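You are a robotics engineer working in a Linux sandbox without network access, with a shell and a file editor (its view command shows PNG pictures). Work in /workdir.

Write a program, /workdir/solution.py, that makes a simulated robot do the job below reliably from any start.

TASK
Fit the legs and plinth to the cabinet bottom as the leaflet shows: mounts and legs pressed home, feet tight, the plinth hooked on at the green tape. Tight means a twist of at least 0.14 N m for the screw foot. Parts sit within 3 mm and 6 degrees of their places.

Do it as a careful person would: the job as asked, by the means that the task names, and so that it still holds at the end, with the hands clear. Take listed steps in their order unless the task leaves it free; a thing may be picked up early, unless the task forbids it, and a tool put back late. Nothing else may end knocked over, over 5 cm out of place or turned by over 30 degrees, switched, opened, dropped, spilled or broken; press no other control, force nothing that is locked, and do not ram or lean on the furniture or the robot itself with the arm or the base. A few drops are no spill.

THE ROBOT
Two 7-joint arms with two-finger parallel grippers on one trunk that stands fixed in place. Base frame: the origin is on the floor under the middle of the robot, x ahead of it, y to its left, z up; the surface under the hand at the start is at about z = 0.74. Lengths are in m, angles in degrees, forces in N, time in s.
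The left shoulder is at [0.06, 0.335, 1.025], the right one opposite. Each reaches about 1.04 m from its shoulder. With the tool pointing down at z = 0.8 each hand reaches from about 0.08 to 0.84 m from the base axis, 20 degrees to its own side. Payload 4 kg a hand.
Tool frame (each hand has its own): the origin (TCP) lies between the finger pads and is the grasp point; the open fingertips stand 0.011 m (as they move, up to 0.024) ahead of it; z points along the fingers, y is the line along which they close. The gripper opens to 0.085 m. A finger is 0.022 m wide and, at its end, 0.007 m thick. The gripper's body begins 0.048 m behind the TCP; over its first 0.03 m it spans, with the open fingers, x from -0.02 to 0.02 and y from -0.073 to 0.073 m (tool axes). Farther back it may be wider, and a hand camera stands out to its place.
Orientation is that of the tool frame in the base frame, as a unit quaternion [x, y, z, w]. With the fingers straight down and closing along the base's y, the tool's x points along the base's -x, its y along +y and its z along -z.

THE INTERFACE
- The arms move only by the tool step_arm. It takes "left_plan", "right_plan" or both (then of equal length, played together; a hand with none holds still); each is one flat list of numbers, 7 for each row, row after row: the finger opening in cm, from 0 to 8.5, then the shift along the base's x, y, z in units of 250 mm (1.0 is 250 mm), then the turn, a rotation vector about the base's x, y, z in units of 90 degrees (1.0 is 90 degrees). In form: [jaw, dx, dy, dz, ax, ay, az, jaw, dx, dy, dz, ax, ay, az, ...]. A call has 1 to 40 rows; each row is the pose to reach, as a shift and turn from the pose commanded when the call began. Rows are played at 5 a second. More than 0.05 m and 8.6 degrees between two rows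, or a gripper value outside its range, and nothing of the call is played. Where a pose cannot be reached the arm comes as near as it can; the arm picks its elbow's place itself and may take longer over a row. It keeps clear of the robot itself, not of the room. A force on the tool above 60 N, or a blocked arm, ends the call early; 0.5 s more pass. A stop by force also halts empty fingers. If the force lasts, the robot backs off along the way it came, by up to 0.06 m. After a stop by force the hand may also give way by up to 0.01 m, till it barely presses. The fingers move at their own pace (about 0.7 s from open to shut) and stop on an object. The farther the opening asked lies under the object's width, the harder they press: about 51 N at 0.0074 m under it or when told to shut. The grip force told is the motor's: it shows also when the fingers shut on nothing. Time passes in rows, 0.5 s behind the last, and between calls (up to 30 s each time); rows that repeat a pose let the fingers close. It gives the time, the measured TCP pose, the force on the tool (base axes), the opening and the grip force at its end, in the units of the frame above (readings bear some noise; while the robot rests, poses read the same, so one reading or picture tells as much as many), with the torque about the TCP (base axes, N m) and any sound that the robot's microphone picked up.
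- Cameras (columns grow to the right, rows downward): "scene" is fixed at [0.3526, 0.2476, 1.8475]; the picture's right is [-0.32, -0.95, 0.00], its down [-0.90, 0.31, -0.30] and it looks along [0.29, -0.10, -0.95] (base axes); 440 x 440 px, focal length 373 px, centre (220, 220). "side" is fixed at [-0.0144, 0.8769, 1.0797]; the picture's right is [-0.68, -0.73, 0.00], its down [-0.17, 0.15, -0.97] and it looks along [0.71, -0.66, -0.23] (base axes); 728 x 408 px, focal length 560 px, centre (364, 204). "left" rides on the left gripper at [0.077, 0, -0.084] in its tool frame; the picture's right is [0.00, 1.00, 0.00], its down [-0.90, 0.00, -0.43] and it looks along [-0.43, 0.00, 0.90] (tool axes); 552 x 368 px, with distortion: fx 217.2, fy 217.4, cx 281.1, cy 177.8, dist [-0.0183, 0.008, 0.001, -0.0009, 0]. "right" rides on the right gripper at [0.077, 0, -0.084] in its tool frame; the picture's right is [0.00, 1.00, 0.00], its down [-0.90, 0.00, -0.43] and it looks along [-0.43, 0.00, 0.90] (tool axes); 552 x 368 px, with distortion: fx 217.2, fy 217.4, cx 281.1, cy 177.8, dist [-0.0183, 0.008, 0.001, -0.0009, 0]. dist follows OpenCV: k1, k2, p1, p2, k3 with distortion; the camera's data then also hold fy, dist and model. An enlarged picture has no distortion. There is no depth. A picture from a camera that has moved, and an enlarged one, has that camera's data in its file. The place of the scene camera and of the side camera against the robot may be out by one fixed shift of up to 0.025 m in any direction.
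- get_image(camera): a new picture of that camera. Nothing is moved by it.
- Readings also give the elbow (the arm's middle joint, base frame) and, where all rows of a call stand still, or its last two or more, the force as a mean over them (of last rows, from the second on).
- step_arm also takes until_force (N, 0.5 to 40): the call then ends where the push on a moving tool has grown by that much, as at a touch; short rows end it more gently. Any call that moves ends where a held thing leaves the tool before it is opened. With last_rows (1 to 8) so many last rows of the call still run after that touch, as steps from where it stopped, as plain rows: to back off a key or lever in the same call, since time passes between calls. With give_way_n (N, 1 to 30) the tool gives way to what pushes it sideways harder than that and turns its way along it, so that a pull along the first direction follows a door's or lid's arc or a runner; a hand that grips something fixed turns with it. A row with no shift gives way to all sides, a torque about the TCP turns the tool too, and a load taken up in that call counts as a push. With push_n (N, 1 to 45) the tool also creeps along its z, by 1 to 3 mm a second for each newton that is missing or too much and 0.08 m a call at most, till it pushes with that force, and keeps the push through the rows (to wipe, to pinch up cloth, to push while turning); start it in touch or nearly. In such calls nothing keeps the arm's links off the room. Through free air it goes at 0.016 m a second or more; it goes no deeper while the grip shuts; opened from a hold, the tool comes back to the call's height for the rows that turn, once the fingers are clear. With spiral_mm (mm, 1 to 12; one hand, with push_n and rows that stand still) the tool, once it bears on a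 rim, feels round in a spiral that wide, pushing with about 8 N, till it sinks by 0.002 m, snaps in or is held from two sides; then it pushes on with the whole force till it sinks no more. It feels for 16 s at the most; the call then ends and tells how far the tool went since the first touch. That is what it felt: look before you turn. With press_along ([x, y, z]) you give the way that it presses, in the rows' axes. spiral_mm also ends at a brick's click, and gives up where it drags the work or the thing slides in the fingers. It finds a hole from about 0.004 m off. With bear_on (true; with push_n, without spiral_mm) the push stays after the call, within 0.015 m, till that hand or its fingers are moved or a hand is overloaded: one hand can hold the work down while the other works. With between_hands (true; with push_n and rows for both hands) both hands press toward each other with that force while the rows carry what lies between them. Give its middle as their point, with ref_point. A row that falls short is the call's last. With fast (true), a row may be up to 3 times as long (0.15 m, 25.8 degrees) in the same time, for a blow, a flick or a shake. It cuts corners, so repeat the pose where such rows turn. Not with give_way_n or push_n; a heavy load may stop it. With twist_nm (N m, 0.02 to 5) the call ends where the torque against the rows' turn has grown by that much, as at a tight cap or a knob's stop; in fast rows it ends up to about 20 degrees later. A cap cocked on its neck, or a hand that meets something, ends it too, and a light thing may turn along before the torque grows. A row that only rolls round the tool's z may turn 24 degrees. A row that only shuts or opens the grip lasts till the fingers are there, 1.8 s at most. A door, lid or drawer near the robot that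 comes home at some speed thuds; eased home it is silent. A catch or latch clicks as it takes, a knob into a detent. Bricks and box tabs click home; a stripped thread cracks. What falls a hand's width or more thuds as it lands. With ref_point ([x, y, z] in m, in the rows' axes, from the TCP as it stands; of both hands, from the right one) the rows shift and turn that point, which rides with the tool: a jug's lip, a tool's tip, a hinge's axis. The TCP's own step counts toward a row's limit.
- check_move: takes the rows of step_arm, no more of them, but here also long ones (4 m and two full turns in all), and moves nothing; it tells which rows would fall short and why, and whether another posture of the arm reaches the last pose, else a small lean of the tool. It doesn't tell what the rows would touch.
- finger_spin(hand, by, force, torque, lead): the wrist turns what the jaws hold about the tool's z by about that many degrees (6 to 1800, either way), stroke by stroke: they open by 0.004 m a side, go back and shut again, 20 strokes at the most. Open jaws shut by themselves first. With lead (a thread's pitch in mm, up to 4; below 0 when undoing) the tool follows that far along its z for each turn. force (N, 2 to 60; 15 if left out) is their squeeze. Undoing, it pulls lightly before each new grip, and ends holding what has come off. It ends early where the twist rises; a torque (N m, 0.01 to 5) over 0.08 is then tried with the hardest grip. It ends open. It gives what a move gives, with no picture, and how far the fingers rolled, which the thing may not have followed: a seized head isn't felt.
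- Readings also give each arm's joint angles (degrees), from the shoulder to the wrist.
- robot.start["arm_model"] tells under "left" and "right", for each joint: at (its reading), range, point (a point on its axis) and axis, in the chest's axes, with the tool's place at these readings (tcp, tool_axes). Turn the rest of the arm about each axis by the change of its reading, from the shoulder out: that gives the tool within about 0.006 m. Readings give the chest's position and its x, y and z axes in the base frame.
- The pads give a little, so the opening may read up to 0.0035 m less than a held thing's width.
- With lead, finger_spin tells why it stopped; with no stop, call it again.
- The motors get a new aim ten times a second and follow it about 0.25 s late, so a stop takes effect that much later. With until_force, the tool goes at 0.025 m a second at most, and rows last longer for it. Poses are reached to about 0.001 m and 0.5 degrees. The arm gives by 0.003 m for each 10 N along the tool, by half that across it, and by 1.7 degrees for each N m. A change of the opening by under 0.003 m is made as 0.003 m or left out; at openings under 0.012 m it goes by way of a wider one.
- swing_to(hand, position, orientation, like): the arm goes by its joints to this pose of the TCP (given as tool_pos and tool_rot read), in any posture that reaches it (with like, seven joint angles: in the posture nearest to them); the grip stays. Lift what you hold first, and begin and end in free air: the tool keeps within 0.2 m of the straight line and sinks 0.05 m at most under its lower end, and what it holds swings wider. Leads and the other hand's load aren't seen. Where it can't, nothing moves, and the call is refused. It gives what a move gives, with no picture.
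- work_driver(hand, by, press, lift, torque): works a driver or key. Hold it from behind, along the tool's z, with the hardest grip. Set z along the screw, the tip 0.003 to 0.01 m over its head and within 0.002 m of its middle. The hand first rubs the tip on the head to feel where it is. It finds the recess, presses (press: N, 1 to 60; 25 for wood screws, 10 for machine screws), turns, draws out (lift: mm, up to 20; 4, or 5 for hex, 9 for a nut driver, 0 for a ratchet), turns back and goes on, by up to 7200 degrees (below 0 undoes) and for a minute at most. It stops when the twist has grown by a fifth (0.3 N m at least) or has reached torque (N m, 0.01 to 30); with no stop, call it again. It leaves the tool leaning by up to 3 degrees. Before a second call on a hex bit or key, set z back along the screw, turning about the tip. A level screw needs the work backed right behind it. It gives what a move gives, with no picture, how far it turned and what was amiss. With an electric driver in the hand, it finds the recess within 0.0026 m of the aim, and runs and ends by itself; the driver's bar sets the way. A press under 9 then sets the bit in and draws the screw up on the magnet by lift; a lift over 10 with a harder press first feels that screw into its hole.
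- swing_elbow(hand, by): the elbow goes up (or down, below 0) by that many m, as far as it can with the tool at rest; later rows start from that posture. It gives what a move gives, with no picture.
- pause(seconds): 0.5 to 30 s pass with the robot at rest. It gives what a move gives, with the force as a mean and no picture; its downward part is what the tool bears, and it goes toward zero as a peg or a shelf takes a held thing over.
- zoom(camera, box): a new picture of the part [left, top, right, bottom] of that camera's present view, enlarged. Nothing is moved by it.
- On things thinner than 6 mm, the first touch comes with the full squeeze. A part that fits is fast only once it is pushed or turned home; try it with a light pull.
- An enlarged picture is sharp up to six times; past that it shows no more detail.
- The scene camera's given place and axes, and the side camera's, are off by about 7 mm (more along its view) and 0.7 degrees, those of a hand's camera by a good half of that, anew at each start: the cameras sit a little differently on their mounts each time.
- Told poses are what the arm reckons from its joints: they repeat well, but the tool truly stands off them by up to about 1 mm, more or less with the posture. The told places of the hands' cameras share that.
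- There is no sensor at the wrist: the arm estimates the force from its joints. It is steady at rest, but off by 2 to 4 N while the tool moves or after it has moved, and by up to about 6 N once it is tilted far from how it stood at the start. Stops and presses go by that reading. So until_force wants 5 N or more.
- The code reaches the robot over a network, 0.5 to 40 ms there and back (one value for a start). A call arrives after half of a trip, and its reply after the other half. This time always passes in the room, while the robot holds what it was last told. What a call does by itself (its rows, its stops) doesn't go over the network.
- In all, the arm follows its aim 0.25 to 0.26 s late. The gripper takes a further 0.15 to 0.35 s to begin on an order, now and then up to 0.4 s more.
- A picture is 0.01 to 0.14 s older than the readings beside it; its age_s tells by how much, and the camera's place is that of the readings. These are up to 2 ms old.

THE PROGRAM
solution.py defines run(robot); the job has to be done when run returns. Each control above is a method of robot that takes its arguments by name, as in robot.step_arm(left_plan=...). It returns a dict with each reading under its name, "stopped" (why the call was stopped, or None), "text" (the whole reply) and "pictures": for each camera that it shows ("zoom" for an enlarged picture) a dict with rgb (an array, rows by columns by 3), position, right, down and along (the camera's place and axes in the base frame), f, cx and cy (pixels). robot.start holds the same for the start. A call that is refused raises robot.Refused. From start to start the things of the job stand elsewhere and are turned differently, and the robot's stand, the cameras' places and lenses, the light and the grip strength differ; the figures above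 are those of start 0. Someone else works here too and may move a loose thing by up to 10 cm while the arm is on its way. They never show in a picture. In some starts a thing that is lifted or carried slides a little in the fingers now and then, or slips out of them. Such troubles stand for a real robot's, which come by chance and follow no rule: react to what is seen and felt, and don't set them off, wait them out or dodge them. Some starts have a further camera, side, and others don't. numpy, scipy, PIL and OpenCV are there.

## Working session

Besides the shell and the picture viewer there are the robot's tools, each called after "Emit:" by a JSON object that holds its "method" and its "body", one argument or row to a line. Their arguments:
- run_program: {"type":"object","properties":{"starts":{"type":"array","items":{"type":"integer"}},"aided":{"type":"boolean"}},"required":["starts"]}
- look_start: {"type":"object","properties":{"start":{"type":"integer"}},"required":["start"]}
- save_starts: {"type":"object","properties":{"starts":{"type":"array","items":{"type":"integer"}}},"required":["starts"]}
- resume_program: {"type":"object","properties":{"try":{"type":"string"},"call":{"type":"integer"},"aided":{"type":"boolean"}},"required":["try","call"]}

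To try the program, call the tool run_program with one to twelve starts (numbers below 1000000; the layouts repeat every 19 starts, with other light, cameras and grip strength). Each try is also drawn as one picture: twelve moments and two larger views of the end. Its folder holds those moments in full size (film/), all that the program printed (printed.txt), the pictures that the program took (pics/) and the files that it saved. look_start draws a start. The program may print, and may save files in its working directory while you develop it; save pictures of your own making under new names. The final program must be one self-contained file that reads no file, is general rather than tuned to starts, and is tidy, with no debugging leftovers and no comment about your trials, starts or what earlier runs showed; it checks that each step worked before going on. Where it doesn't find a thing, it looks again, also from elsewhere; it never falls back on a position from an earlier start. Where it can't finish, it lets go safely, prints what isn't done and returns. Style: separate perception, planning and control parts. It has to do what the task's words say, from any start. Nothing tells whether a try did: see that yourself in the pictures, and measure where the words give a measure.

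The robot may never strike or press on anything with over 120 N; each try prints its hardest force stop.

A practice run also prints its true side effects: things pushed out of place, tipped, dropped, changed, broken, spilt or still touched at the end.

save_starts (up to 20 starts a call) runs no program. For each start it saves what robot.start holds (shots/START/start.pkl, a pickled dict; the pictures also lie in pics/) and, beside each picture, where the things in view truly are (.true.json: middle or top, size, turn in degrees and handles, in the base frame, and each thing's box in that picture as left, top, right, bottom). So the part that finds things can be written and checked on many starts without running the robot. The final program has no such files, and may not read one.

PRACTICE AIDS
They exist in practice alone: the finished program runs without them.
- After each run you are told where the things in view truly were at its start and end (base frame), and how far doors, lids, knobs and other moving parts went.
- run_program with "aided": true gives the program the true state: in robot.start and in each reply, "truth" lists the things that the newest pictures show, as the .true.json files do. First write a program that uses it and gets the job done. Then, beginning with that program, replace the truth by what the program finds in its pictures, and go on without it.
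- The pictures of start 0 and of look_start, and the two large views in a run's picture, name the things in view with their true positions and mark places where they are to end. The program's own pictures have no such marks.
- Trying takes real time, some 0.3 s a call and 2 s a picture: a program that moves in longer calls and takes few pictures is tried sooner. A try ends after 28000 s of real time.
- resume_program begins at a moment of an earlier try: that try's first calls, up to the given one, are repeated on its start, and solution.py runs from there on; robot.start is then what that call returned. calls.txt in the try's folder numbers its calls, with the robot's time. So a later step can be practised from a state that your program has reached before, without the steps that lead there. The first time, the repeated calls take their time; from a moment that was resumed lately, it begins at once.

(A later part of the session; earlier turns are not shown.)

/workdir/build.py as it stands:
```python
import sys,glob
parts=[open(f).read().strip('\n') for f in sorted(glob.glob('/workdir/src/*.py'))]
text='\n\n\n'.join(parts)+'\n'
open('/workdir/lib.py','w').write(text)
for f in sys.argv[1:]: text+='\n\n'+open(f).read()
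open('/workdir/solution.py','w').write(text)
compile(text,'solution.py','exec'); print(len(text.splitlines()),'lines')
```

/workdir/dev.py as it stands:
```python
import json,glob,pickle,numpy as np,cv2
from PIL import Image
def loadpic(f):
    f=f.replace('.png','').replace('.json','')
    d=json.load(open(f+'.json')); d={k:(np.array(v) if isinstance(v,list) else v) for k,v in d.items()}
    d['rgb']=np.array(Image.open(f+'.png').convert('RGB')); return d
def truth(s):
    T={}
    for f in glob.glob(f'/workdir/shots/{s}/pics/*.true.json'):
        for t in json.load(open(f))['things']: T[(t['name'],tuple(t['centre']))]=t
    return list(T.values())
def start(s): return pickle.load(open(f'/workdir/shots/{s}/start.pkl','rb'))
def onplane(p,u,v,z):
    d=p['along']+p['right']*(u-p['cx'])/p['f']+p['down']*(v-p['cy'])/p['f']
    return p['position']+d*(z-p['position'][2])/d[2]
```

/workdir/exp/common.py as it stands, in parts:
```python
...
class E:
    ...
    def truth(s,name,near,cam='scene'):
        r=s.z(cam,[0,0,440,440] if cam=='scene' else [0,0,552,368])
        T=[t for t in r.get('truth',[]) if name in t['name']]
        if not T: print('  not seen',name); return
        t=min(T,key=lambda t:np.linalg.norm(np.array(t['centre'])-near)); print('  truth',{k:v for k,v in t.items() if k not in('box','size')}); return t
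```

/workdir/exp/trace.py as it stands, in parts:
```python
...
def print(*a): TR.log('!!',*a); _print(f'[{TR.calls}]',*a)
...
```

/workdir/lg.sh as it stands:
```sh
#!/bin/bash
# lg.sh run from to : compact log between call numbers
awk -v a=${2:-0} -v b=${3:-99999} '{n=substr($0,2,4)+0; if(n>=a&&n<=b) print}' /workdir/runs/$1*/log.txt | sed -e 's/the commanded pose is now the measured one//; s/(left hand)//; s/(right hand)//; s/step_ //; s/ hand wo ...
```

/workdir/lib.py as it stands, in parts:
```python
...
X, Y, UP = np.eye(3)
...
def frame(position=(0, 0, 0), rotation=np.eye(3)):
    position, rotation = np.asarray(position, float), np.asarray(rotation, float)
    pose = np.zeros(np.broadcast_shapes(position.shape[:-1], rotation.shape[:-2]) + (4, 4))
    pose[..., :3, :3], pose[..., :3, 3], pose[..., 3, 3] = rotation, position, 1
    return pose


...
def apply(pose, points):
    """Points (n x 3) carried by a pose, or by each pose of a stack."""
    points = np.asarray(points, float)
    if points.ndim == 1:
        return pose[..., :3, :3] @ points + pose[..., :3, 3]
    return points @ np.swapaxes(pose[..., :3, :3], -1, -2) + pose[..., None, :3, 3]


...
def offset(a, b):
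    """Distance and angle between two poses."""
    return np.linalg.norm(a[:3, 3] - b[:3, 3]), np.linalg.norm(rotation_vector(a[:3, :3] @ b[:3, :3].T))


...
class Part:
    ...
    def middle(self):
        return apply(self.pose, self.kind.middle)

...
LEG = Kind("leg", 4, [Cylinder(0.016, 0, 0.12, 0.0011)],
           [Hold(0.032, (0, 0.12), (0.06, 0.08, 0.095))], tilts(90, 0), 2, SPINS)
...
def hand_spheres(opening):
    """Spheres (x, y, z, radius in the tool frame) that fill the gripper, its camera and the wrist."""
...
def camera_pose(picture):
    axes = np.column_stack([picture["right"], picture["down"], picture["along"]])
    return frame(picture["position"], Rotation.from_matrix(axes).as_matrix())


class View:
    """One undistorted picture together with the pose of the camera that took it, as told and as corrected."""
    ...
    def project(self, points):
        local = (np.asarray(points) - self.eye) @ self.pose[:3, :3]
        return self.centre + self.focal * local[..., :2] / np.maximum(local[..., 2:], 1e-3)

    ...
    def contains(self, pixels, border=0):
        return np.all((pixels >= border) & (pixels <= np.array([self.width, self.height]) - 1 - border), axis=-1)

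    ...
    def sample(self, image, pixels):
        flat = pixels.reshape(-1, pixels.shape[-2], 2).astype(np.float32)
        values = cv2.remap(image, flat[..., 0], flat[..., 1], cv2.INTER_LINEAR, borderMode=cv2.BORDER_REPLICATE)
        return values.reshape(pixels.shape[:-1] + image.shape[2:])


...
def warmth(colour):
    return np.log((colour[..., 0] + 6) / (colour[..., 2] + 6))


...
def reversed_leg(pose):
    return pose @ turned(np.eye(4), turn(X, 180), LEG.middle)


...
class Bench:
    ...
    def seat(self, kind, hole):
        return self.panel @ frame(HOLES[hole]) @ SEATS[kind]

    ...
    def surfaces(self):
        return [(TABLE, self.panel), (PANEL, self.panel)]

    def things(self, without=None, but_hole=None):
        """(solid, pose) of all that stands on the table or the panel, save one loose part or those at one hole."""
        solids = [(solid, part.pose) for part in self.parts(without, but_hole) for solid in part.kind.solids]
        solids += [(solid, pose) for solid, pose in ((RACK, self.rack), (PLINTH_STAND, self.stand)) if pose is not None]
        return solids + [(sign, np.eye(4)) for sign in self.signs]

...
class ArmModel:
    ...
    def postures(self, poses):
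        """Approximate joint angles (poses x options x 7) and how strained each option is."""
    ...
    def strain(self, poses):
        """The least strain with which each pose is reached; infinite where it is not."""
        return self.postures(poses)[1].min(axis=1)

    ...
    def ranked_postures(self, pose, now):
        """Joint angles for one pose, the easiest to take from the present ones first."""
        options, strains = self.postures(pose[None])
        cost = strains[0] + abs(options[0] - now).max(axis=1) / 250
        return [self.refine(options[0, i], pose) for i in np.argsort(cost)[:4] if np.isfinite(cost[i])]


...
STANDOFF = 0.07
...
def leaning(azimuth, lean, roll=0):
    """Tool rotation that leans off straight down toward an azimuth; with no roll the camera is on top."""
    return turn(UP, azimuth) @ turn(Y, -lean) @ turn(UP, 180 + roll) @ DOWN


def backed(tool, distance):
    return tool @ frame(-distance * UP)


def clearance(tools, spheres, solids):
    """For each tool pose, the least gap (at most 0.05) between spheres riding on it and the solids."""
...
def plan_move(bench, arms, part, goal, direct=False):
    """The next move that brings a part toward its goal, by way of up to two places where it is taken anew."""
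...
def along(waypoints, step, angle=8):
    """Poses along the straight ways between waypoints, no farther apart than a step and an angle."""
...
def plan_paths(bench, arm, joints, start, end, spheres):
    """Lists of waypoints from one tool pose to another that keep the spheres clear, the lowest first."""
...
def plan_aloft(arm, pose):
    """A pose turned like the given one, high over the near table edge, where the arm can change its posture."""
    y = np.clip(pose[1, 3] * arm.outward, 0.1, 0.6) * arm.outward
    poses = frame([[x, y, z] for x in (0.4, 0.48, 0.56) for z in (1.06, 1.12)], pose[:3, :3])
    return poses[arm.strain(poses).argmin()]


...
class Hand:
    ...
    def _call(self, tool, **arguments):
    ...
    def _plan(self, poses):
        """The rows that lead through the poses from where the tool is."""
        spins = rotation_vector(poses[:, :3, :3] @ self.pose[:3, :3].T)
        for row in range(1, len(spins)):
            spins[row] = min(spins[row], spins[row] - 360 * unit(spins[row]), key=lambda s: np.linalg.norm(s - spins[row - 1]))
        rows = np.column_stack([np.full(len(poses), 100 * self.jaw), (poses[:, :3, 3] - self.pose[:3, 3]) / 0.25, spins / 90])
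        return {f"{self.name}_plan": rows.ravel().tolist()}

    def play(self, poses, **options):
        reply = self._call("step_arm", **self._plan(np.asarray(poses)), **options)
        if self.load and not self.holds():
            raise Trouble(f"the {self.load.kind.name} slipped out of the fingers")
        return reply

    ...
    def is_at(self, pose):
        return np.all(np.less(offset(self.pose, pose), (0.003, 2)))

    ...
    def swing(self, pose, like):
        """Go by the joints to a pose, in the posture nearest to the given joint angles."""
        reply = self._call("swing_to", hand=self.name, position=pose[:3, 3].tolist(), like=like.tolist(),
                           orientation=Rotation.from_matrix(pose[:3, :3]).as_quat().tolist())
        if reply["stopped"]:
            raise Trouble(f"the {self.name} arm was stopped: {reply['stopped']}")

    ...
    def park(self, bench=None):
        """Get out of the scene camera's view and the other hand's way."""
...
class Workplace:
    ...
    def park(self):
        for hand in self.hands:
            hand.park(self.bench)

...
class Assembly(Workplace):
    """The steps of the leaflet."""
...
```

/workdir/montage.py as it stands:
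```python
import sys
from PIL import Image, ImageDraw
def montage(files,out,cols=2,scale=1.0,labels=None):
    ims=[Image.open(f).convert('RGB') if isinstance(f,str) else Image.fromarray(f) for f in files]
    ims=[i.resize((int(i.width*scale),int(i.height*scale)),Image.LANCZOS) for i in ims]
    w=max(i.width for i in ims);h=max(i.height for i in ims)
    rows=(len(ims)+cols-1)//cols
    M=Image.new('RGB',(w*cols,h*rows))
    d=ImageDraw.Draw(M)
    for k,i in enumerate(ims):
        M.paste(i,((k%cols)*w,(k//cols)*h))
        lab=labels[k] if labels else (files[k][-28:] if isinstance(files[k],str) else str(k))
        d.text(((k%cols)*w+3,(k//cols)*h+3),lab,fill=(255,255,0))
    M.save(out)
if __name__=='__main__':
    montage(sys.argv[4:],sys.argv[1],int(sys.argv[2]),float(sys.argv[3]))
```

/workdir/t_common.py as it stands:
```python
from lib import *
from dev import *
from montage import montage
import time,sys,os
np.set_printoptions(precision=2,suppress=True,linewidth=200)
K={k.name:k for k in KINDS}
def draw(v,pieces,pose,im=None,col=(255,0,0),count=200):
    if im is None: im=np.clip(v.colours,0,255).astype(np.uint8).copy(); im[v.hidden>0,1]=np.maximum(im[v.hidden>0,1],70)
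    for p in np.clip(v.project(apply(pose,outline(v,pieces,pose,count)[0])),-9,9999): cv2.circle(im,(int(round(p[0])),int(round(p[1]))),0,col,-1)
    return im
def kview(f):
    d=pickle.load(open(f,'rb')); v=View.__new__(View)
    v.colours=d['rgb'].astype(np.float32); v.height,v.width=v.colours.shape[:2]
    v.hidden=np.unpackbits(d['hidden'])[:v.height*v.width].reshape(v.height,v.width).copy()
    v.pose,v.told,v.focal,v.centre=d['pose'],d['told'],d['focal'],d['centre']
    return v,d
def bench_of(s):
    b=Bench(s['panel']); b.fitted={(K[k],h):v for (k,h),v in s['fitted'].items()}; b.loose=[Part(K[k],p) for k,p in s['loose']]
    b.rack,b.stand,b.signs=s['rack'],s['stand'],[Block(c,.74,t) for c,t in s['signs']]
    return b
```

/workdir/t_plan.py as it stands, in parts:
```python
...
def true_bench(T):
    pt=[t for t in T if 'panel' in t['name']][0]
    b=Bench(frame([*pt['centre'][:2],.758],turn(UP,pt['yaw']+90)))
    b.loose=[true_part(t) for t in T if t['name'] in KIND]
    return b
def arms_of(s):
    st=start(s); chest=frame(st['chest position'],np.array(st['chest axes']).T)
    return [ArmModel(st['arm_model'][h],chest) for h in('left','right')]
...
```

View /workdir/view/a.jpg

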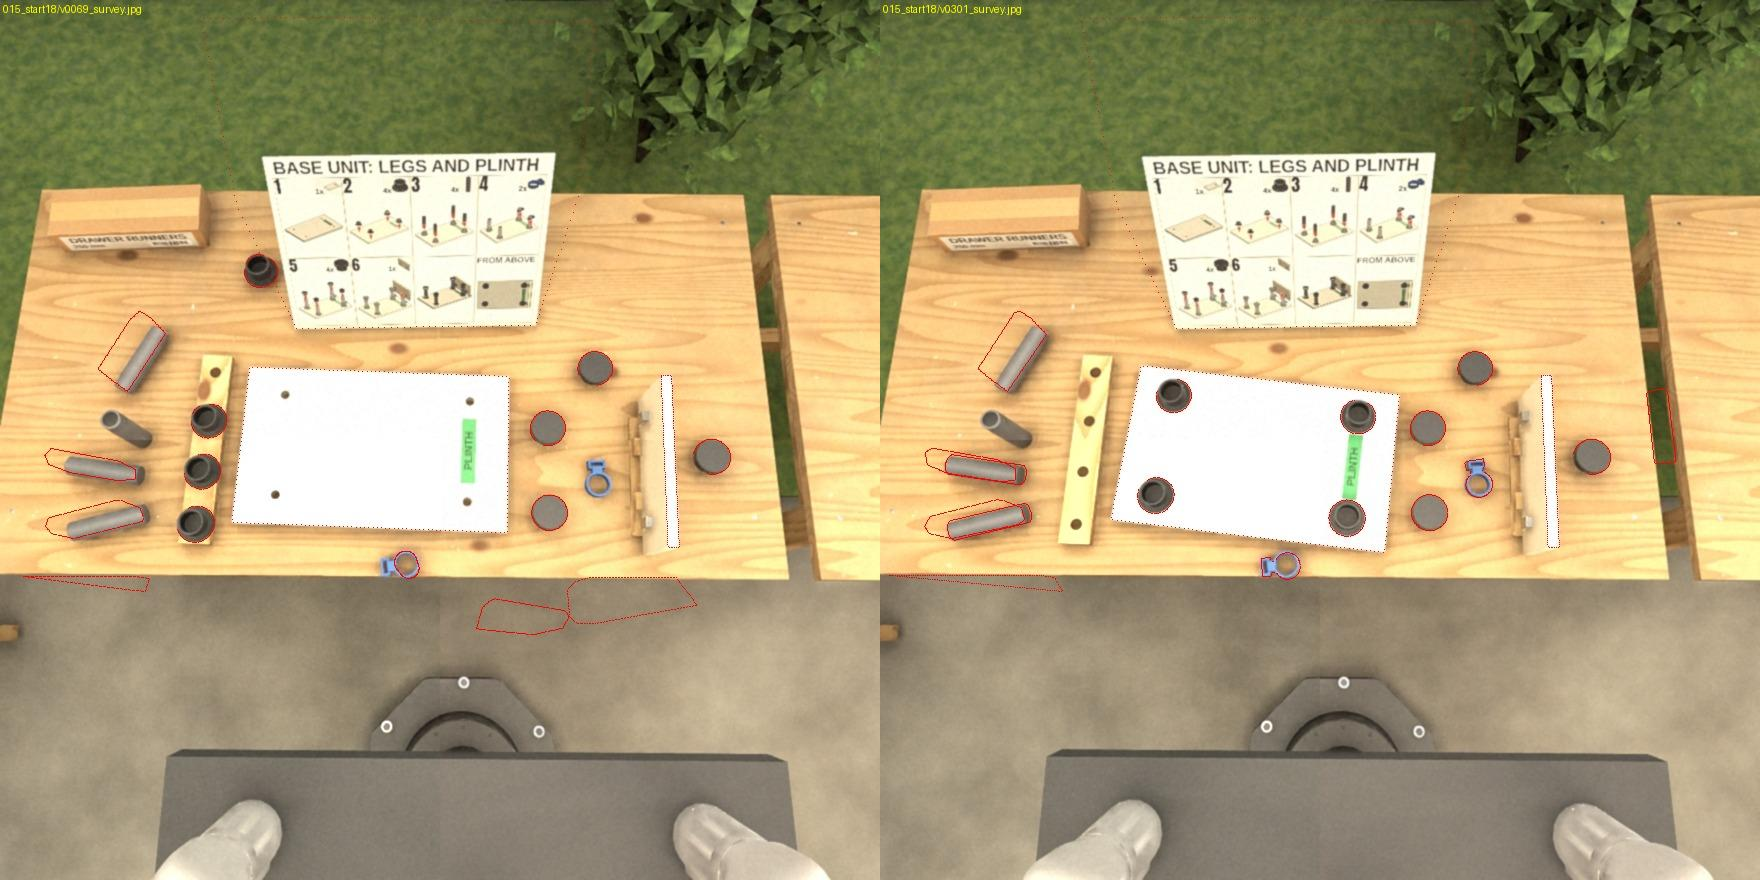

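```bash
cd /workdir; cat > t_dbg.py <<'E'
from t_common import *
import glob
for s in (1,2,3,5,6,7,9,13,15,16,17,18):
    R={}
    for f in sorted(glob.glob(f'runs/015_start{s}/pics/*zoom.png'))[:150]:
        p=loadpic(f); a=p['rgb'].astype(float)
        cam='scene' if a.shape[0]==a.shape[1] else 'hand'
        lin=(a/255)**2.2
        R.setdefault(cam,[]).append([a.mean(),np.median(a),255*lin.mean()**(1/2.2)])
    print(s,*[f'{c} n{len(v)} '+' '.join(str(np.percentile(np.array(v)[:,i],[0,50,100]).round().astype(int)) for i in range(3)) for c,v in sorted(R.items())])
print(json.load(open(f.replace('png','json'))).keys())
E
python3 t_dbg.py
```

```text
1 hand n54 [134 167 210] [145 189 224] [148 176 214] scene n61 [ 93  99 101] [76 82 88] [106 113 118]
2 hand n61 [ 88 139 236] [ 58 135 255] [101 154 241] scene n89 [ 85 102 125] [ 72  94 116] [104 116 133]
3 hand n68 [ 68 118 199] [ 44 112 226] [ 89 137 208] scene n82 [ 81  92 105] [64 85 96] [ 88 103 115]
5 hand n69 [ 63 115 188] [ 45 111 217] [ 80 128 200] scene n81 [ 76  96 114] [ 67  84 113] [ 84 110 124]
6 hand n70 [ 78 137 237] [ 52 144 254] [ 98 155 241] scene n80 [ 99 105 127] [ 83  93 115] [113 120 137]
7 hand n50 [ 65 112 186] [ 45 110 213] [ 85 128 193] scene n100 [ 89 109 129] [ 73  97 124] [102 123 141]
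9 hand n65 [ 80 123 208] [ 59 114 226] [ 99 133 215] scene n85 [ 88 104 120] [ 72  90 107] [ 94 120 131]
13 hand n64 [ 53 100 171] [ 37  96 193] [ 72 119 177] scene n86 [105 110 125] [104 108 125] [116 123 135]
15 hand n61 [ 70 104 189] [ 53  99 210] [ 90 109 194] scene n89 [ 74  93 119] [ 65  75 105] [ 80 106 134]
16 hand n69 [ 64 105 186] [ 45  97 213] [ 83 121 194] scene n81 [ 74  88 100] [ 64  76 100] [ 80 100 111]
17 hand n70 [ 93 136 193] [ 78 137 216] [105 151 201] scene n80 [105 110 117] [ 86  94 101] [118 126 136]
18 hand n70 [ 84 138 205] [ 60 138 236] [ 98 150 214] scene n80 [140 154 160] [125 132 147] [151 168 172]
dict_keys(['position', 'right', 'down', 'along', 'f', 'cx', 'cy', 'age_s'])
```

Emit:
{"method": "save_starts", "body": {
  "starts": [19,20,21,22,23,24,25,26,27,28,29,30,31,32,33,34,35,36,37,38]
}}

```text
shots/19: start.pkl, pics/000_scene.true.json, pics/000_right.true.json, pics/000_left.true.json, pics/000_side.true.json
shots/20: start.pkl, pics/000_scene.true.json, pics/000_right.true.json, pics/000_left.true.json, pics/000_side.true.json
shots/21: start.pkl, pics/000_scene.true.json, pics/000_right.true.json, pics/000_left.true.json, pics/000_side.true.json
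shots/22: start.pkl, pics/000_scene.true.json, pics/000_right.true.json, pics/000_left.true.json, pics/000_side.true.json
shots/23: start.pkl, pics/000_scene.true.json, pics/000_right.true.json, pics/000_left.true.json, pics/000_side.true.json
shots/24: start.pkl, pics/000_scene.true.json, pics/000_right.true.json, pics/000_left.true.json, pics/000_side.true.json
shots/25: start.pkl, pics/000_scene.true.json, pics/000_right.true.json, pics/000_left.true.json, pics/000_side.true.json
shots/26: start.pkl, pics/000_scene.true.json, pics/000_right.true.json, pics/000_left.true.json, pics/000_side.true.json
shots/27: start.pkl, pics/000_scene.true.json, pics/000_right.true.json, pics/000_left.true.json, pics/000_side.true.json
shots/28: start.pkl, pics/000_scene.true.json, pics/000_right.true.json, pics/000_left.true.json, pics/000_side.true.json
shots/29: start.pkl, pics/000_scene.true.json, pics/000_right.true.json, pics/000_left.true.json, pics/000_side.true.json
shots/30: start.pkl, pics/000_scene.true.json, pics/000_right.true.json, pics/000_left.true.json, pics/000_side.true.json
shots/31: start.pkl, pics/000_scene.true.json, pics/000_right.true.json, pics/000_left.true.json, pics/000_side.true.json
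shots/32: start.pkl, pics/000_scene.true.json, pics/000_right.true.json, pics/000_left.true.json, pics/000_side.true.json
shots/33: start.pkl, pics/000_scene.true.json, pics/000_right.true.json, pics/000_left.true.json, pics/000_side.true.json
shots/34: start.pkl, pics/000_scene.true.json, pics/000_right.true.json, pics/000_left.true.json, pics/000_side.true.json
shots/35: start.pkl, pics/000_scene.true.json, pics/000_right.true.json, pics/000_left.true.json, pics/000_side.true.json
shots/36: start.pkl, pics/000_scene.true.json, pics/000_right.true.json, pics/000_left.true.json, pics/000_side.true.json
shots/37: start.pkl, pics/000_scene.true.json, pics/000_right.true.json, pics/000_left.true.json, pics/000_side.true.json
shots/38: start.pkl, pics/000_scene.true.json, pics/000_right.true.json, pics/000_left.true.json, pics/000_side.true.json
```

```bash
cd /workdir; cat > t_dbg.py <<'E'
from t_common import *
from t_plan import true_bench
np.set_printoptions(precision=2,suppress=True,linewidth=200)
for s in range(39):
    T=truth(s); b=true_bench(T); st=start(s); o=[]
    for cam in ('scene','left','right'):
        p=st['pictures'][cam]; v=View(p,camera_pose(p)); c=v.colours
        ring=apply(b.panel,[[x,y,-0.018] for x in np.linspace(-.12,.2,30) for y in np.linspace(-.5,.5,60) if abs(y)>.24 or x>.15])
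        px=v.project(ring); px=px[v.contains(px,2)]
        w=v.sample(c,px); w=w[(warmth(w)>.25)]
        pn=v.project(apply(b.panel,[[x,y,0] for x in np.linspace(-.11,.11,20) for y in np.linspace(-.2,.2,30)])); pn=pn[v.contains(pn,2)]
        wood=np.median(w,axis=0)
        if len(pn)>30:
            q=v.sample(c,pn); q=q[q.mean(1)>np.percentile(q.mean(1),70)]; white=np.median(q,axis=0) if len(q) else np.ones(3)*255
            o.append(f'{wood.round().astype(int)} {white.round().astype(int)} {wood/white}')
        else: o.append(f'{wood.round().astype(int)}')
    print(s,' | '.join(o[:2]),'|',o[2][:13])
E
python3 t_dbg.py
```

```text
0 [162 134 102] [246 246 244] [0.66 0.55 0.42] | [154 133 101] [224 233 239] [0.69 0.57 0.42] | [171 142 109]
1 [147 110  73] [223 207 188] [0.66 0.53 0.39] | [154 122  86] [238 233 224] [0.65 0.52 0.39] | [151 119  80]
2 [152 125  92] [230 230 232] [0.66 0.54 0.4 ] | [183 153 114] [255 255 255] [0.72 0.6  0.45] | [161 129  92]
3 [132 105  72] [204 197 185] [0.65 0.53 0.39] | [168 129  87] [255 250 227] [0.66 0.52 0.38] | [143 114  78]
4 [178 145  98] [249 250 238] [0.71 0.58 0.41] | [166 140  98] [231 240 236] [0.72 0.58 0.41] | [193 155 105]
5 [142 112  76] [214 211 194] [0.66 0.53 0.39] | [156 125  82] [230 228 206] [0.68 0.55 0.4 ] | [120  88  55]
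6 [161 129  88] [242 236 221] [0.67 0.55 0.4 ] | [160 134  95] [236 245 239] [0.68 0.55 0.4 ] | [142 110  75]
7 [158 124  78] [237 228 193] [0.67 0.54 0.4 ] | [150 124  87] [230 235 223] [0.65 0.53 0.39] | [141 110  71]
8 [137 107  72] [209 201 186] [0.65 0.53 0.39] | [128 102  69] [203 199 187] [0.63 0.51 0.37] | [142 109  74]
9 [159 122  81] [235 221 207] [0.68 0.55 0.39] | [162 128  85] [242 233 214] [0.67 0.55 0.39] | [163 128  86]
10 [156 118  78] [234 217 196] [0.67 0.54 0.4 ] | [141 109  73] [216 206 187] [0.65 0.53 0.39] | [161 122  81]
11 [146 111  79] [230 217 212] [0.63 0.51 0.37] | [138 112  80] [213 215 210] [0.65 0.52 0.38] | [155 120  86]
12 [167 137  96] [247 242 233] [0.68 0.57 0.41] | [180 150 107] [255 255 255] [0.7  0.59 0.42] | [145 121  86]
13 [153 125  87] [232 229 215] [0.66 0.55 0.4 ] | [132 103  68] [195 189 174] [0.68 0.55 0.39] | [143 114  76]
14 [141 115  83] [209 209 205] [0.68 0.55 0.41] | [122  96  71] [193 187 186] [0.63 0.51 0.38] | [133 104  73]
15 [129 104  73] [206 204 194] [0.63 0.51 0.37] | [143 120  85] [222 231 223] [0.64 0.52 0.38] | [132 108  77]
16 [126 102  78] [196 198 205] [0.64 0.52 0.38] | [122 100  72] [192 195 193] [0.64 0.51 0.37] | [134 111  80]
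17 [152 123  87] [232 226 222] [0.65 0.54 0.39] | [169 134  96] [254 247 238] [0.66 0.54 0.4 ] | [139 111  75]
18 [241 191 125] [255 255 255] [0.95 0.75 0.49] | [169 131  85] [249 236 216] [0.68 0.55 0.39] | [170 138  92]
19 [140 112  83] [221 216 218] [0.63 0.52 0.38] | [129 108  81] [195 203 207] [0.66 0.53 0.39] | [155 127  92]
20 [132  97  67] [209 190 182] [0.63 0.51 0.37] | [143 113  81] [218 212 205] [0.66 0.53 0.39] | [123 101  73]
21 [152 128  89] [225 230 215] [0.68 0.56 0.41] | [182 143 103] [255 255 255] [0.71 0.56 0.4 ] | [167 136  98]
22 [184 156 111] [255 255 255] [0.72 0.61 0.44] | [162 124  85] [244 233 219] [0.66 0.53 0.39] | [178 142  97]
23 [144 119  89] [215 218 221] [0.67 0.54 0.4 ] | [136 108  79] [201 197 197] [0.68 0.55 0.4 ] | [159 130  97]
24 [158 127  91] [234 229 225] [0.68 0.55 0.41] | [171 140  99] [250 249 242] [0.68 0.56 0.41] | [182 155 113]
25 [144 115  80] [215 211 197] [0.67 0.55 0.4 ] | [129 105  73] [203 198 187] [0.64 0.53 0.39] | [154 120  81]
26 [134 111  81] [212 215 209] [0.63 0.52 0.39] | [131 103  73] [205 202 193] [0.64 0.51 0.38] | [157 121  85]
27 [168 138 100] [249 247 248] [0.68 0.56 0.4 ] | [155 126  89] [233 232 224] [0.67 0.54 0.4 ] | [185 148 104]
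28 [137 116  88] [200 209 214] [0.68 0.56 0.41] | [140 117  86] [205 209 208] [0.68 0.56 0.41] | [153 134 102]
29 [151 123  89] [226 224 220] [0.67 0.55 0.4 ] | [155 125  91] [230 230 227] [0.67 0.54 0.4 ] | [145 114  81]
30 [152 134  98] [229 242 242] [0.67 0.55 0.4 ] | [136 116  84] [214 222 221] [0.64 0.52 0.38] | [133 118  86]
31 [152 124  87] [228 226 220] [0.66 0.55 0.4 ] | [150 126  92] [225 232 231] [0.67 0.54 0.4 ] | [156 124  85]
32 [154 129  96] [237 239 240] [0.65 0.54 0.4 ] | [164 135  98] [254 253 245] [0.65 0.53 0.4 ] | [167 134  94]
33 [182 150 114] [255 255 255] [0.72 0.59 0.45] | [176 156 122] [255 255 255] [0.69 0.61 0.48] | [179 149 112]
34 [145 117  83] [218 215 205] [0.66 0.54 0.4 ] | [134 106  74] [211 205 194] [0.64 0.52 0.38] | [141 109  74]
35 [142 123  96] [207 218 227] [0.69 0.56 0.42] | [147 121  90] [222 227 230] [0.66 0.53 0.39] | [137 114  85]
36 [176 141  96] [254 249 233] [0.69 0.57 0.41] | [145 120  81] [218 217 202] [0.67 0.55 0.4 ] | [177 148 103]
37 [157 131  94] [237 243 236] [0.66 0.54 0.4 ] | [138 117  85] [207 217 216] [0.67 0.54 0.4 ] | [141 116  81]
38 [130 101  66] [200 192 172] [0.65 0.52 0.38] | [124  98  65] [194 192 176] [0.64 0.51 0.37] | [135 102  66]
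```

```bash
cd /workdir; export W=230; echo S1; ./lg.sh 015_start1/ 30 53 | cut -c1-200; echo S2; ./lg.sh 015_start2/ 355 425 | grep -v survey; echo S5; ./lg.sh 015_start5/ 420 445; echo S9; ./lg.sh 015_start9/ 238 254; echo S15; ./lg.sh 015_start15/ 210 228
```

```text
S1
S2
S5
S9
S15awk: fatal: cannot open file `/workdir/runs/015_start1/*/log.txt' for reading: No such file or directory
awk: fatal: cannot open file `/workdir/runs/015_start2/*/log.txt' for reading: No such file or directory
awk: fatal: cannot open file `/workdir/runs/015_start5/*/log.txt' for reading: No such file or directory
awk: fatal: cannot open file `/workdir/runs/015_start9/*/log.txt' for reading: No such file or directory
awk: fatal: cannot open file `/workdir/runs/015_start15/*/log.txt' for reading: No such file or directory
```

```bash
cd /workdir; sed -i 's#runs/$1\*/log#runs/$1/log#' lg.sh; export W=200; f(){ ./lg.sh 015_start$1 $2 $3 | grep -v -e survey -e seam -e swing; }; echo S1; f 1 30 53; echo S2; f 2 355 425; echo S5; f 5 420 445; echo S9; f 9 238 254; echo S15; f 15 210 228
```

```text
S1
[ 32 45.8] calib 4 [-1.7 0.1 -1.5] [ 0.3 -0.6 2.2] 2 panel err [-0.5 -0. -0.3] yaw -3.81/-4.0
[ 51 75.0] calib 4 [2.1 4.8 0.4] [-3.9 0.6 -0.7] panel err [-1. 1.7 -1.3] yaw -3.58/-4.0
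[ 53 78.5] !! Trouble: the right hand finds no way.
S2
[ 358 504.9] held clip shift [ 0.7 -0. -1. ] turn [-0. -0. 0.3] err [ 0.3 -1.3 0.2] tilt 0.3/0 yaw -92.3/-93.0 | before err [ 0.6 -0.1 0. ] tilt 0.1/0 yaw -92.2/-93.0
[ 359 504.9] sight 1 True [1.1 1.5 0. ] panel err [ 1.1 0.7 -0.9] yaw -2.15/-2.0
[ 361 508.6] r {'until_force': 7} [728.3 101.4 904.9] F [-1.1, -1.2, 0.5] M [0.04, 0.01, 0.07] w 0.0409 | in row 5 : the force on the tool changed by as much as was asked; the commanded pose now lies 
[ 362 521.1] r {'push_n': 10, 'spiral_mm': 3} [727.6 100.2 824.9] F [-0.1, -4.4, 3.9] M [-0.01, 0.17, 0.3] w 0.0409 | | 
[ 363 523.2] r {'until_force': 7} [728. 100.5 811.4] F [-0.5, -4.3, 3.7] M [-0.04, 0.26, 0.18] w 0.0409 | in row 7 : the force on the tool changed by as much as was asked; the commanded pose now lies 
[ 366 526.0] check: right(row 35: joint 5, 7 at its end ; short by 0.014 m and 1.0 degrees; another posture of the ar
[ 367 526.0] check: right(row 36: joint 5, 7 at its end ; short by 0.013 m and 1.0 degrees; another posture of the arm re
[ 372 537.2] !! Trouble: the right hand did not arrive: out of reach.
[ 374 540.8] === clip 1 attempt 1
[ 375 540.8] check: right(row 1: joint 3, 7 at its end ; short by 0.011 m and 2.0 degrees; another
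[ 376 540.8] check: right(row 1: joint 3, 7 at its end ; short by 0.012 m and 2.0 degrees; ano
[ 377 540.8] check: right(row 2: joint 3, 7 at its end ; short by 0.016 m and 1.0
[ 378 540.8] check: right(row 1: joint 3, 7 at its end ; short
[ 393 564.2] sight 1 True [-0. 0.4 -0. ] panel err [ 0.1 -1. -0.9] yaw -2.09/-2.0
[ 394 564.2] seated clip off [0. 0. 0.5] turn 1.1 err [-0.8 -0.8 -0.5] tilt 0.0/0 yaw -91.0/-91.0
[ 398 567.2] sight 1 True [-0.2 0.1 -0. ] panel err [-0.2 -0.9 -0.9] yaw -2.09/-2.0
[ 399 567.2] seated clip off [0. 0. 0.5] turn 1.1 err [-1. -0.7 -0.5] tilt 0.0/0 yaw -91.0/-91.0
[ 399 567.2] === clip 0 attempt 0
[ 407 573.8] plan clip [642. -89.6 745.9] L cost 2.0 lean 45 w 0.0408 final True cpu 0.1
[ 409 576.5] check: left(row 29: joint 7 at its end ; short by 0.035 m and 6.0 degrees; anoth
[ 414 587.2] refind clip sup 1.21 moved [0.6 2.3 0.6] err [ 0.4 0.5 -0.5] tilt 0.0/0 yaw 4.7/5.0
[ 422 600.4] !! Trouble: the left hand did not arrive: out of reach.
[ 425 604.5] held clip shift [ 0.1 -0.5 -0.5] turn [0.1 0. 0.1] err [-0.1 -0.1 -0.2] tilt 0.1/0 yaw 4.3/4.0 | before err [ 0.2 0.5 -0.4] tilt 0.1/0 yaw 4.4/4.0
S5
[ 424 661.5] check: left(row 26: joint 7 at its end ; short by 0.018 m and 5.0 de
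[ 429 670.0] refind clip sup 1.25 moved [ 0.6 -0.2 0.2] err [-0.5 0.1 0.4] tilt 0.0/0 yaw 45.6/46.0
[ 437 683.3] !! Trouble: the left hand did not arrive: out of reach.
[ 438 683.3] check: left(row 1: joint 7 at its end ; short by 0.01 m and 2.0 degrees; anot
[ 439 683.3] check: left(row 1: joint 7 at its end ; short by 0.012 m and 4.0 degrees; ano
[ 440 683.3] check: left(row 3: joint 7 at its end ; short by 0.007 m and 3.0 degree
[ 441 683.3] check: left(row 3: joint 7 at its end ; short by 0.012 m and 4.0 de
[ 445 685.6] check: left(row 2: joint 7 at its end ; short by 0.016 m
S9
[ 247 368.6] refind leg sup 1.14 moved [ 0.2 0.3 -0.6] err [-0.5 -0.2 -1. ] tilt 90.0/90 yaw 63.4/-27.0
[ 249 368.6] plan leg [493.5 556.8 755. ] L cost 1.5 lean 45 w 0.032 final True cpu 0.5
[ 252 374.2] !! Trouble: the left hand finds no way.
[ 254 378.0] === leg 3 attempt 1
S15
[ 221 343.6] refind leg sup 1.14 moved [ 0.5 1. -0.8] err [ 0. 1. -1.] tilt 90.0/90 yaw 33.6/34.0
[ 223 343.6] plan leg [537. 560. 755.] L cost 2.7 lean 30 w 0.032 final True cpu 0.4
[ 226 349.0] !! Trouble: the left hand finds no way.
[ 228 352.6] === leg 3 attempt 1
```

```bash
cd /workdir; cat > t_dbg.py <<'E'
from t_common import *
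from t_plan import arms_of
import glob
def st(run,n): return pickle.load(open(max(f for f in glob.glob(f'runs/{run}/state*.pkl') if int(f[-8:-4])<=n),'rb'))
for s,n,xy,hole in ((9,252,(.4935,.5568),3),(15,226,(.537,.56),3)):
    b=bench_of(st(f'015_start{s}',n)); arms=arms_of(s)
    leg=min([p for p in b.loose if p.kind is LEG],key=lambda p:np.linalg.norm(p.middle[:2]-xy))
    for pose in (leg.pose,reversed_leg(leg.pose)):
        leg.pose=pose
        m=plan_move(b,arms,leg,b.seat(LEG,hole)); arm=arms[m.arm]; end=backed(m.pick,STANDOFF)
        sp=hand_spheres(.048); al=plan_aloft(arm,end); j=arm.ranked_postures(al,np.zeros(7))
        print(s,m.cost,m.pick[:3,2:].T,arm.strain(np.array([m.pick,end,al])),clearance(np.array([m.pick,end]),sp,b.things()+b.surfaces()),len(list(plan_paths(b,arm,j[0],al,end,sp))) if j else None)
        print('  ',arm.strain(backed(m.pick,0)@frame(-np.outer(np.arange(0,.08,.01),UP))),arm.postures(m.pick[None])[0][0,arm.postures(m.pick[None])[1][0].argmin()],np.linalg.norm(apply(end,-arm.hand*UP)-arm.shoulder))
print(arm.limits.T)
E
python3 t_dbg.py
```

```text
9 1.4232384108023433 [[-0.35 -0.62 -0.71]
 [ 0.5   0.57  0.76]] [0.3 inf inf] [0.   0.03] None
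   [0.3  0.46 0.73 1.12  inf  inf  inf  inf] [-43.86  77.64 -20.46  39.69   0.06 104.72 151.19] 0.7371593322695723
9 1.0765227804671447 [[ 0.35  0.62 -0.71]
 [ 0.49  0.55  0.76]] [0.08 0.14 0.06] [0.   0.03] 66
   [0.08 0.08 0.09 0.09 0.09 0.11 0.12 0.14] [ -5.37  49.64   0.   130.1  -55.34 -44.85   0.28] 0.29663263326364736
15 2.565871228322254 [[-0.46 -0.22 -0.86]
 [ 0.54  0.56  0.77]] [0.52  inf  inf] [0.   0.04] None
   [0.52 0.63 0.74 0.94 1.23 1.65  inf  inf] [-37.9   77.32 -46.45  40.29  38.7  103.69 153.69] 0.729691386757354
15 0.9958218607341625 [[ 0.59  0.39 -0.71]
 [ 0.53  0.55  0.76]] [0.02  inf 0.03] [0.   0.03] 0
   [0.02 0.04 0.08 0.15 0.24 0.35  inf  inf] [-19.57  49.68   0.   133.14 -13.67 -47.74  -0.96] 0.25775903489895574
[[-175. -126. -175.    2. -175. -117. -175.]
 [ 175.  126.  175.  145.  175.  117.  175.]]
```

```bash
cd /workdir; cat > exp/ik.py <<'E'
import pickle
def run(robot):
    job=Assembly(robot); job.park(); rng=np.random.default_rng(int(abs(robot.start['left_tool_pos'][0])*1e4)); data=[]; texts=[]
    for hand in job.hands:
        arm=hand.arm
        for n in range(11):
            while True:
                end=frame([rng.uniform(.45,.72),arm.outward*rng.uniform(-.1,.6),rng.uniform(1.0,1.05)],leaning(rng.uniform(-180,180),rng.choice([0,15,30,45]),rng.choice([0,180])))
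                poses=along([hand.pose,end],0.035)
                if arm.strain(end[None])[0]<1 and np.isfinite(arm.strain(poses)).all(): break
            chk=hand._call('check_move',**hand._plan(poses))['text']; rec=dict(hand=hand.name,poses=poses,check=chk,steps=[(0,hand.joints,hand.pose)])
            for first in range(0,len(poses),8):
                rows=poses[first:first+8]; r=hand.play(rows); rec['steps'].append((first+len(rows),hand.joints,hand.pose))
                if not hand.is_at(rows[-1]):
                    p0=hand.pose; r2=hand.play([hand.pose]*2); p1=hand.pose
                    c=hand._call('check_move',**hand._plan(np.array([hand.pose])))['text']
                    rec['fail']=(r['text'],r2['text'],c,offset(p0,p1)); 
                    try: hand.swing(hand.home,arm.ranked_postures(hand.home,np.zeros(7))[0])
                    except Trouble as t: print(t)
                    break
            data.append(rec)
        hand.park()
    pickle.dump(data,open('ik.pkl','wb'))
E
python3 build.py exp/ik.py
```

```text
2051 lines
```

Emit:
{"method": "run_program", "body": {
  "starts": [0,1,2]
}}

```text
start 0: the program ran to its end; ended at 169 s after 86 calls; force stops 0; side effects: none; picture: runs/017_start0/film.png
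truly, at the start (base frame, m): cabinet bottom panel middle [0.64, 0.15, 0.749], turned -90.0 degrees; plinth clip middle [0.5, -0.183, 0.747], turned 33.0 degrees; plinth clip middle [0.61, -0.228, 0.747], turned 9.0 degrees; plinth board middle [0.695, -0.312, 0.808], turned -97.0 degrees; leg mount middle [0.51, 0.44, 0.764], turned -90.0 degrees; cabinet leg middle [0.509, 0.519, 0.8], turned -142.0 degrees; screw foot middle [0.449, 0.06, 0.756], turned 10.0 degrees; leg mount middle [0.596, 0.44, 0.764], turned -90.0 degrees; cabinet leg middle [0.571, 0.549, 0.756], turned -98.0 degrees; screw foot middle [0.615, -0.139, 0.756], turned -71.0 degrees; leg mount middle [0.682, 0.44, 0.764], turned -90.0 degrees; cabinet leg middle [0.652, 0.574, 0.756], turned 74.0 degrees; screw foot middle [0.714, -0.146, 0.756], turned 179.0 degrees; leg mount middle [0.823, 0.429, 0.76], turned -95.0 degrees; cabinet leg middle [0.807, 0.61, 0.756], turned 113.0 degrees; screw foot middle [0.835, -0.146, 0.756], turned -127.0 degrees
truly, at the end (base frame, m): cabinet bottom panel middle [0.64, 0.15, 0.749], turned -90.0 degrees; plinth clip middle [0.5, -0.183, 0.747], turned 33.0 degrees; plinth clip middle [0.61, -0.228, 0.747], turned 9.0 degrees; plinth board middle [0.695, -0.312, 0.808], turned -97.0 degrees; leg mount middle [0.51, 0.44, 0.764], turned -90.0 degrees; cabinet leg middle [0.509, 0.519, 0.8], turned -142.0 degrees; screw foot middle [0.449, 0.06, 0.756], turned 10.0 degrees; leg mount middle [0.596, 0.44, 0.764], turned -90.0 degrees; cabinet leg middle [0.571, 0.549, 0.756], turned -98.0 degrees; screw foot middle [0.615, -0.139, 0.756], turned -71.0 degrees; leg mount middle [0.682, 0.44, 0.764], turned -90.0 degrees; cabinet leg middle [0.652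, 0.574, 0.756], turned 74.0 degrees; screw foot middle [0.714, -0.146, 0.756], turned 179.0 degrees; leg mount middle [0.823, 0.429, 0.76], turned -95.0 degrees; cabinet leg middle [0.807, 0.61, 0.756], turned 113.0 degrees; screw foot middle [0.835, -0.146, 0.756], turned -127.0 degrees

start 1: the program ran to its end; ended at 171 s after 86 calls; force stops 0; side effects: none; picture: runs/017_start1/film.png
truly, at the start (base frame, m): cabinet bottom panel middle [0.667, 0.307, 0.749], turned -94.0 degrees; plinth clip middle [0.873, 0.005, 0.747], turned -112.0 degrees; plinth clip middle [0.502, 0.008, 0.747], turned -148.0 degrees; plinth board middle [0.694, -0.117, 0.808], turned -90.0 degrees; leg mount middle [0.51, 0.59, 0.764], turned -90.0 degrees; cabinet leg middle [0.519, 0.804, 0.756], turned 95.0 degrees; screw foot middle [0.501, -0.084, 0.756], turned -15.0 degrees; leg mount middle [0.596, 0.59, 0.764], turned -90.0 degrees; cabinet leg middle [0.622, 0.677, 0.756], turned -57.0 degrees; screw foot middle [0.592, -0.043, 0.756], turned 76.0 degrees; leg mount middle [0.682, 0.59, 0.764], turned -90.0 degrees; cabinet leg middle [0.619, 0.785, 0.756], turned 113.0 degrees; screw foot middle [0.694, 0.009, 0.756], turned -95.0 degrees; leg mount middle [0.9, 0.671, 0.76], turned -125.0 degrees; cabinet leg middle [0.741, 0.699, 0.756], turned -158.0 degrees; screw foot middle [0.703, -0.214, 0.756], turned -100.0 degrees
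truly, at the end (base frame, m): cabinet bottom panel middle [0.667, 0.307, 0.749], turned -94.0 degrees; plinth clip middle [0.873, 0.005, 0.747], turned -112.0 degrees; plinth clip middle [0.502, 0.008, 0.747], turned -148.0 degrees; plinth board middle [0.694, -0.117, 0.808], turned -90.0 degrees; leg mount middle [0.51, 0.59, 0.764], turned -90.0 degrees; cabinet leg middle [0.519, 0.804, 0.756], turned 95.0 degrees; screw foot middle [0.501, -0.084, 0.756], turned -15.0 degrees; leg mount middle [0.596, 0.59, 0.764], turned -90.0 degrees; cabinet leg middle [0.622, 0.677, 0.756], turned -57.0 degrees; screw foot middle [0.592, -0.043, 0.756], turned 76.0 degrees; leg mount middle [0.682, 0.59, 0.764], turned -90.0 degrees; cabinet leg middle [0.619, 0.785, 0.756], turned 113.0 degrees; screw foot middle [0.694, 0.009, 0.756], turned -95.0 degrees; leg mount middle [0.9, 0.671, 0.76], turned -125.0 degrees; cabinet leg middle [0.741, 0.699, 0.756], turned -158.0 degrees; screw foot middle [0.703, -0.214, 0.756], turned -100.0 degrees

start 2: the program ran to its end; ended at 184 s after 89 calls; force stops 0; side effects: none; picture: runs/017_start2/film.png
truly, at the start (base frame, m): cabinet bottom panel middle [0.652, 0.27, 0.749], turned -92.0 degrees; plinth clip middle [0.505, -0.099, 0.747], turned -176.0 degrees; plinth clip middle [0.652, -0.087, 0.747], turned 5.0 degrees; plinth board middle [0.71, -0.225, 0.808], turned -91.0 degrees; leg mount middle [0.51, 0.54, 0.764], turned -90.0 degrees; cabinet leg middle [0.507, 0.625, 0.756], turned -171.0 degrees; screw foot middle [0.451, 0.027, 0.756], turned 21.0 degrees; leg mount middle [0.596, 0.54, 0.764], turned -90.0 degrees; cabinet leg middle [0.55, 0.721, 0.756], turned -23.0 degrees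; screw foot middle [0.547, -0.018, 0.756], turned -123.0 degrees; leg mount middle [0.682, 0.54, 0.764], turned -90.0 degrees; cabinet leg middle [0.675, 0.63, 0.8], turned 174.0 degrees; screw foot middle [0.693, -0.007, 0.756], turned -95.0 degrees; leg mount middle [0.796, 0.586, 0.76], turned -80.0 degrees; cabinet leg middle [0.75, 0.687, 0.756], turned -14.0 degrees; screw foot middle [0.738, -0.153, 0.756], turned 2.0 degrees
truly, at the end (base frame, m): cabinet bottom panel middle [0.652, 0.27, 0.749], turned -92.0 degrees; plinth clip middle [0.505, -0.099, 0.747], turned -176.0 degrees; plinth clip middle [0.652, -0.087, 0.747], turned 5.0 degrees; plinth board middle [0.71, -0.225, 0.808], turned -91.0 degrees; leg mount middle [0.51, 0.54, 0.764], turned -90.0 degrees; cabinet leg middle [0.507, 0.625, 0.756], turned -171.0 degrees; screw foot middle [0.451, 0.027, 0.756], turned 21.0 degrees; leg mount middle [0.596, 0.54, 0.764], turned -90.0 degrees; cabinet leg middle [0.55, 0.721, 0.756], turned -23.0 degrees; screw foot middle [0.547, -0.018, 0.756], turned -123.0 degrees; leg mount middle [0.682, 0.54, 0.764], turned -90.0 degrees; cabinet leg middle [0.675, 0.63, 0.8], turned 174.0 degrees; screw foot middle [0.693, -0.007, 0.756], turned -95.0 degrees; leg mount middle [0.796, 0.586, 0.76], turned -80.0 degrees; cabinet leg middle [0.75, 0.687, 0.756], turned -14.0 degrees; screw foot middle [0.738, -0.153, 0.756], turned 2.0 degrees
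```

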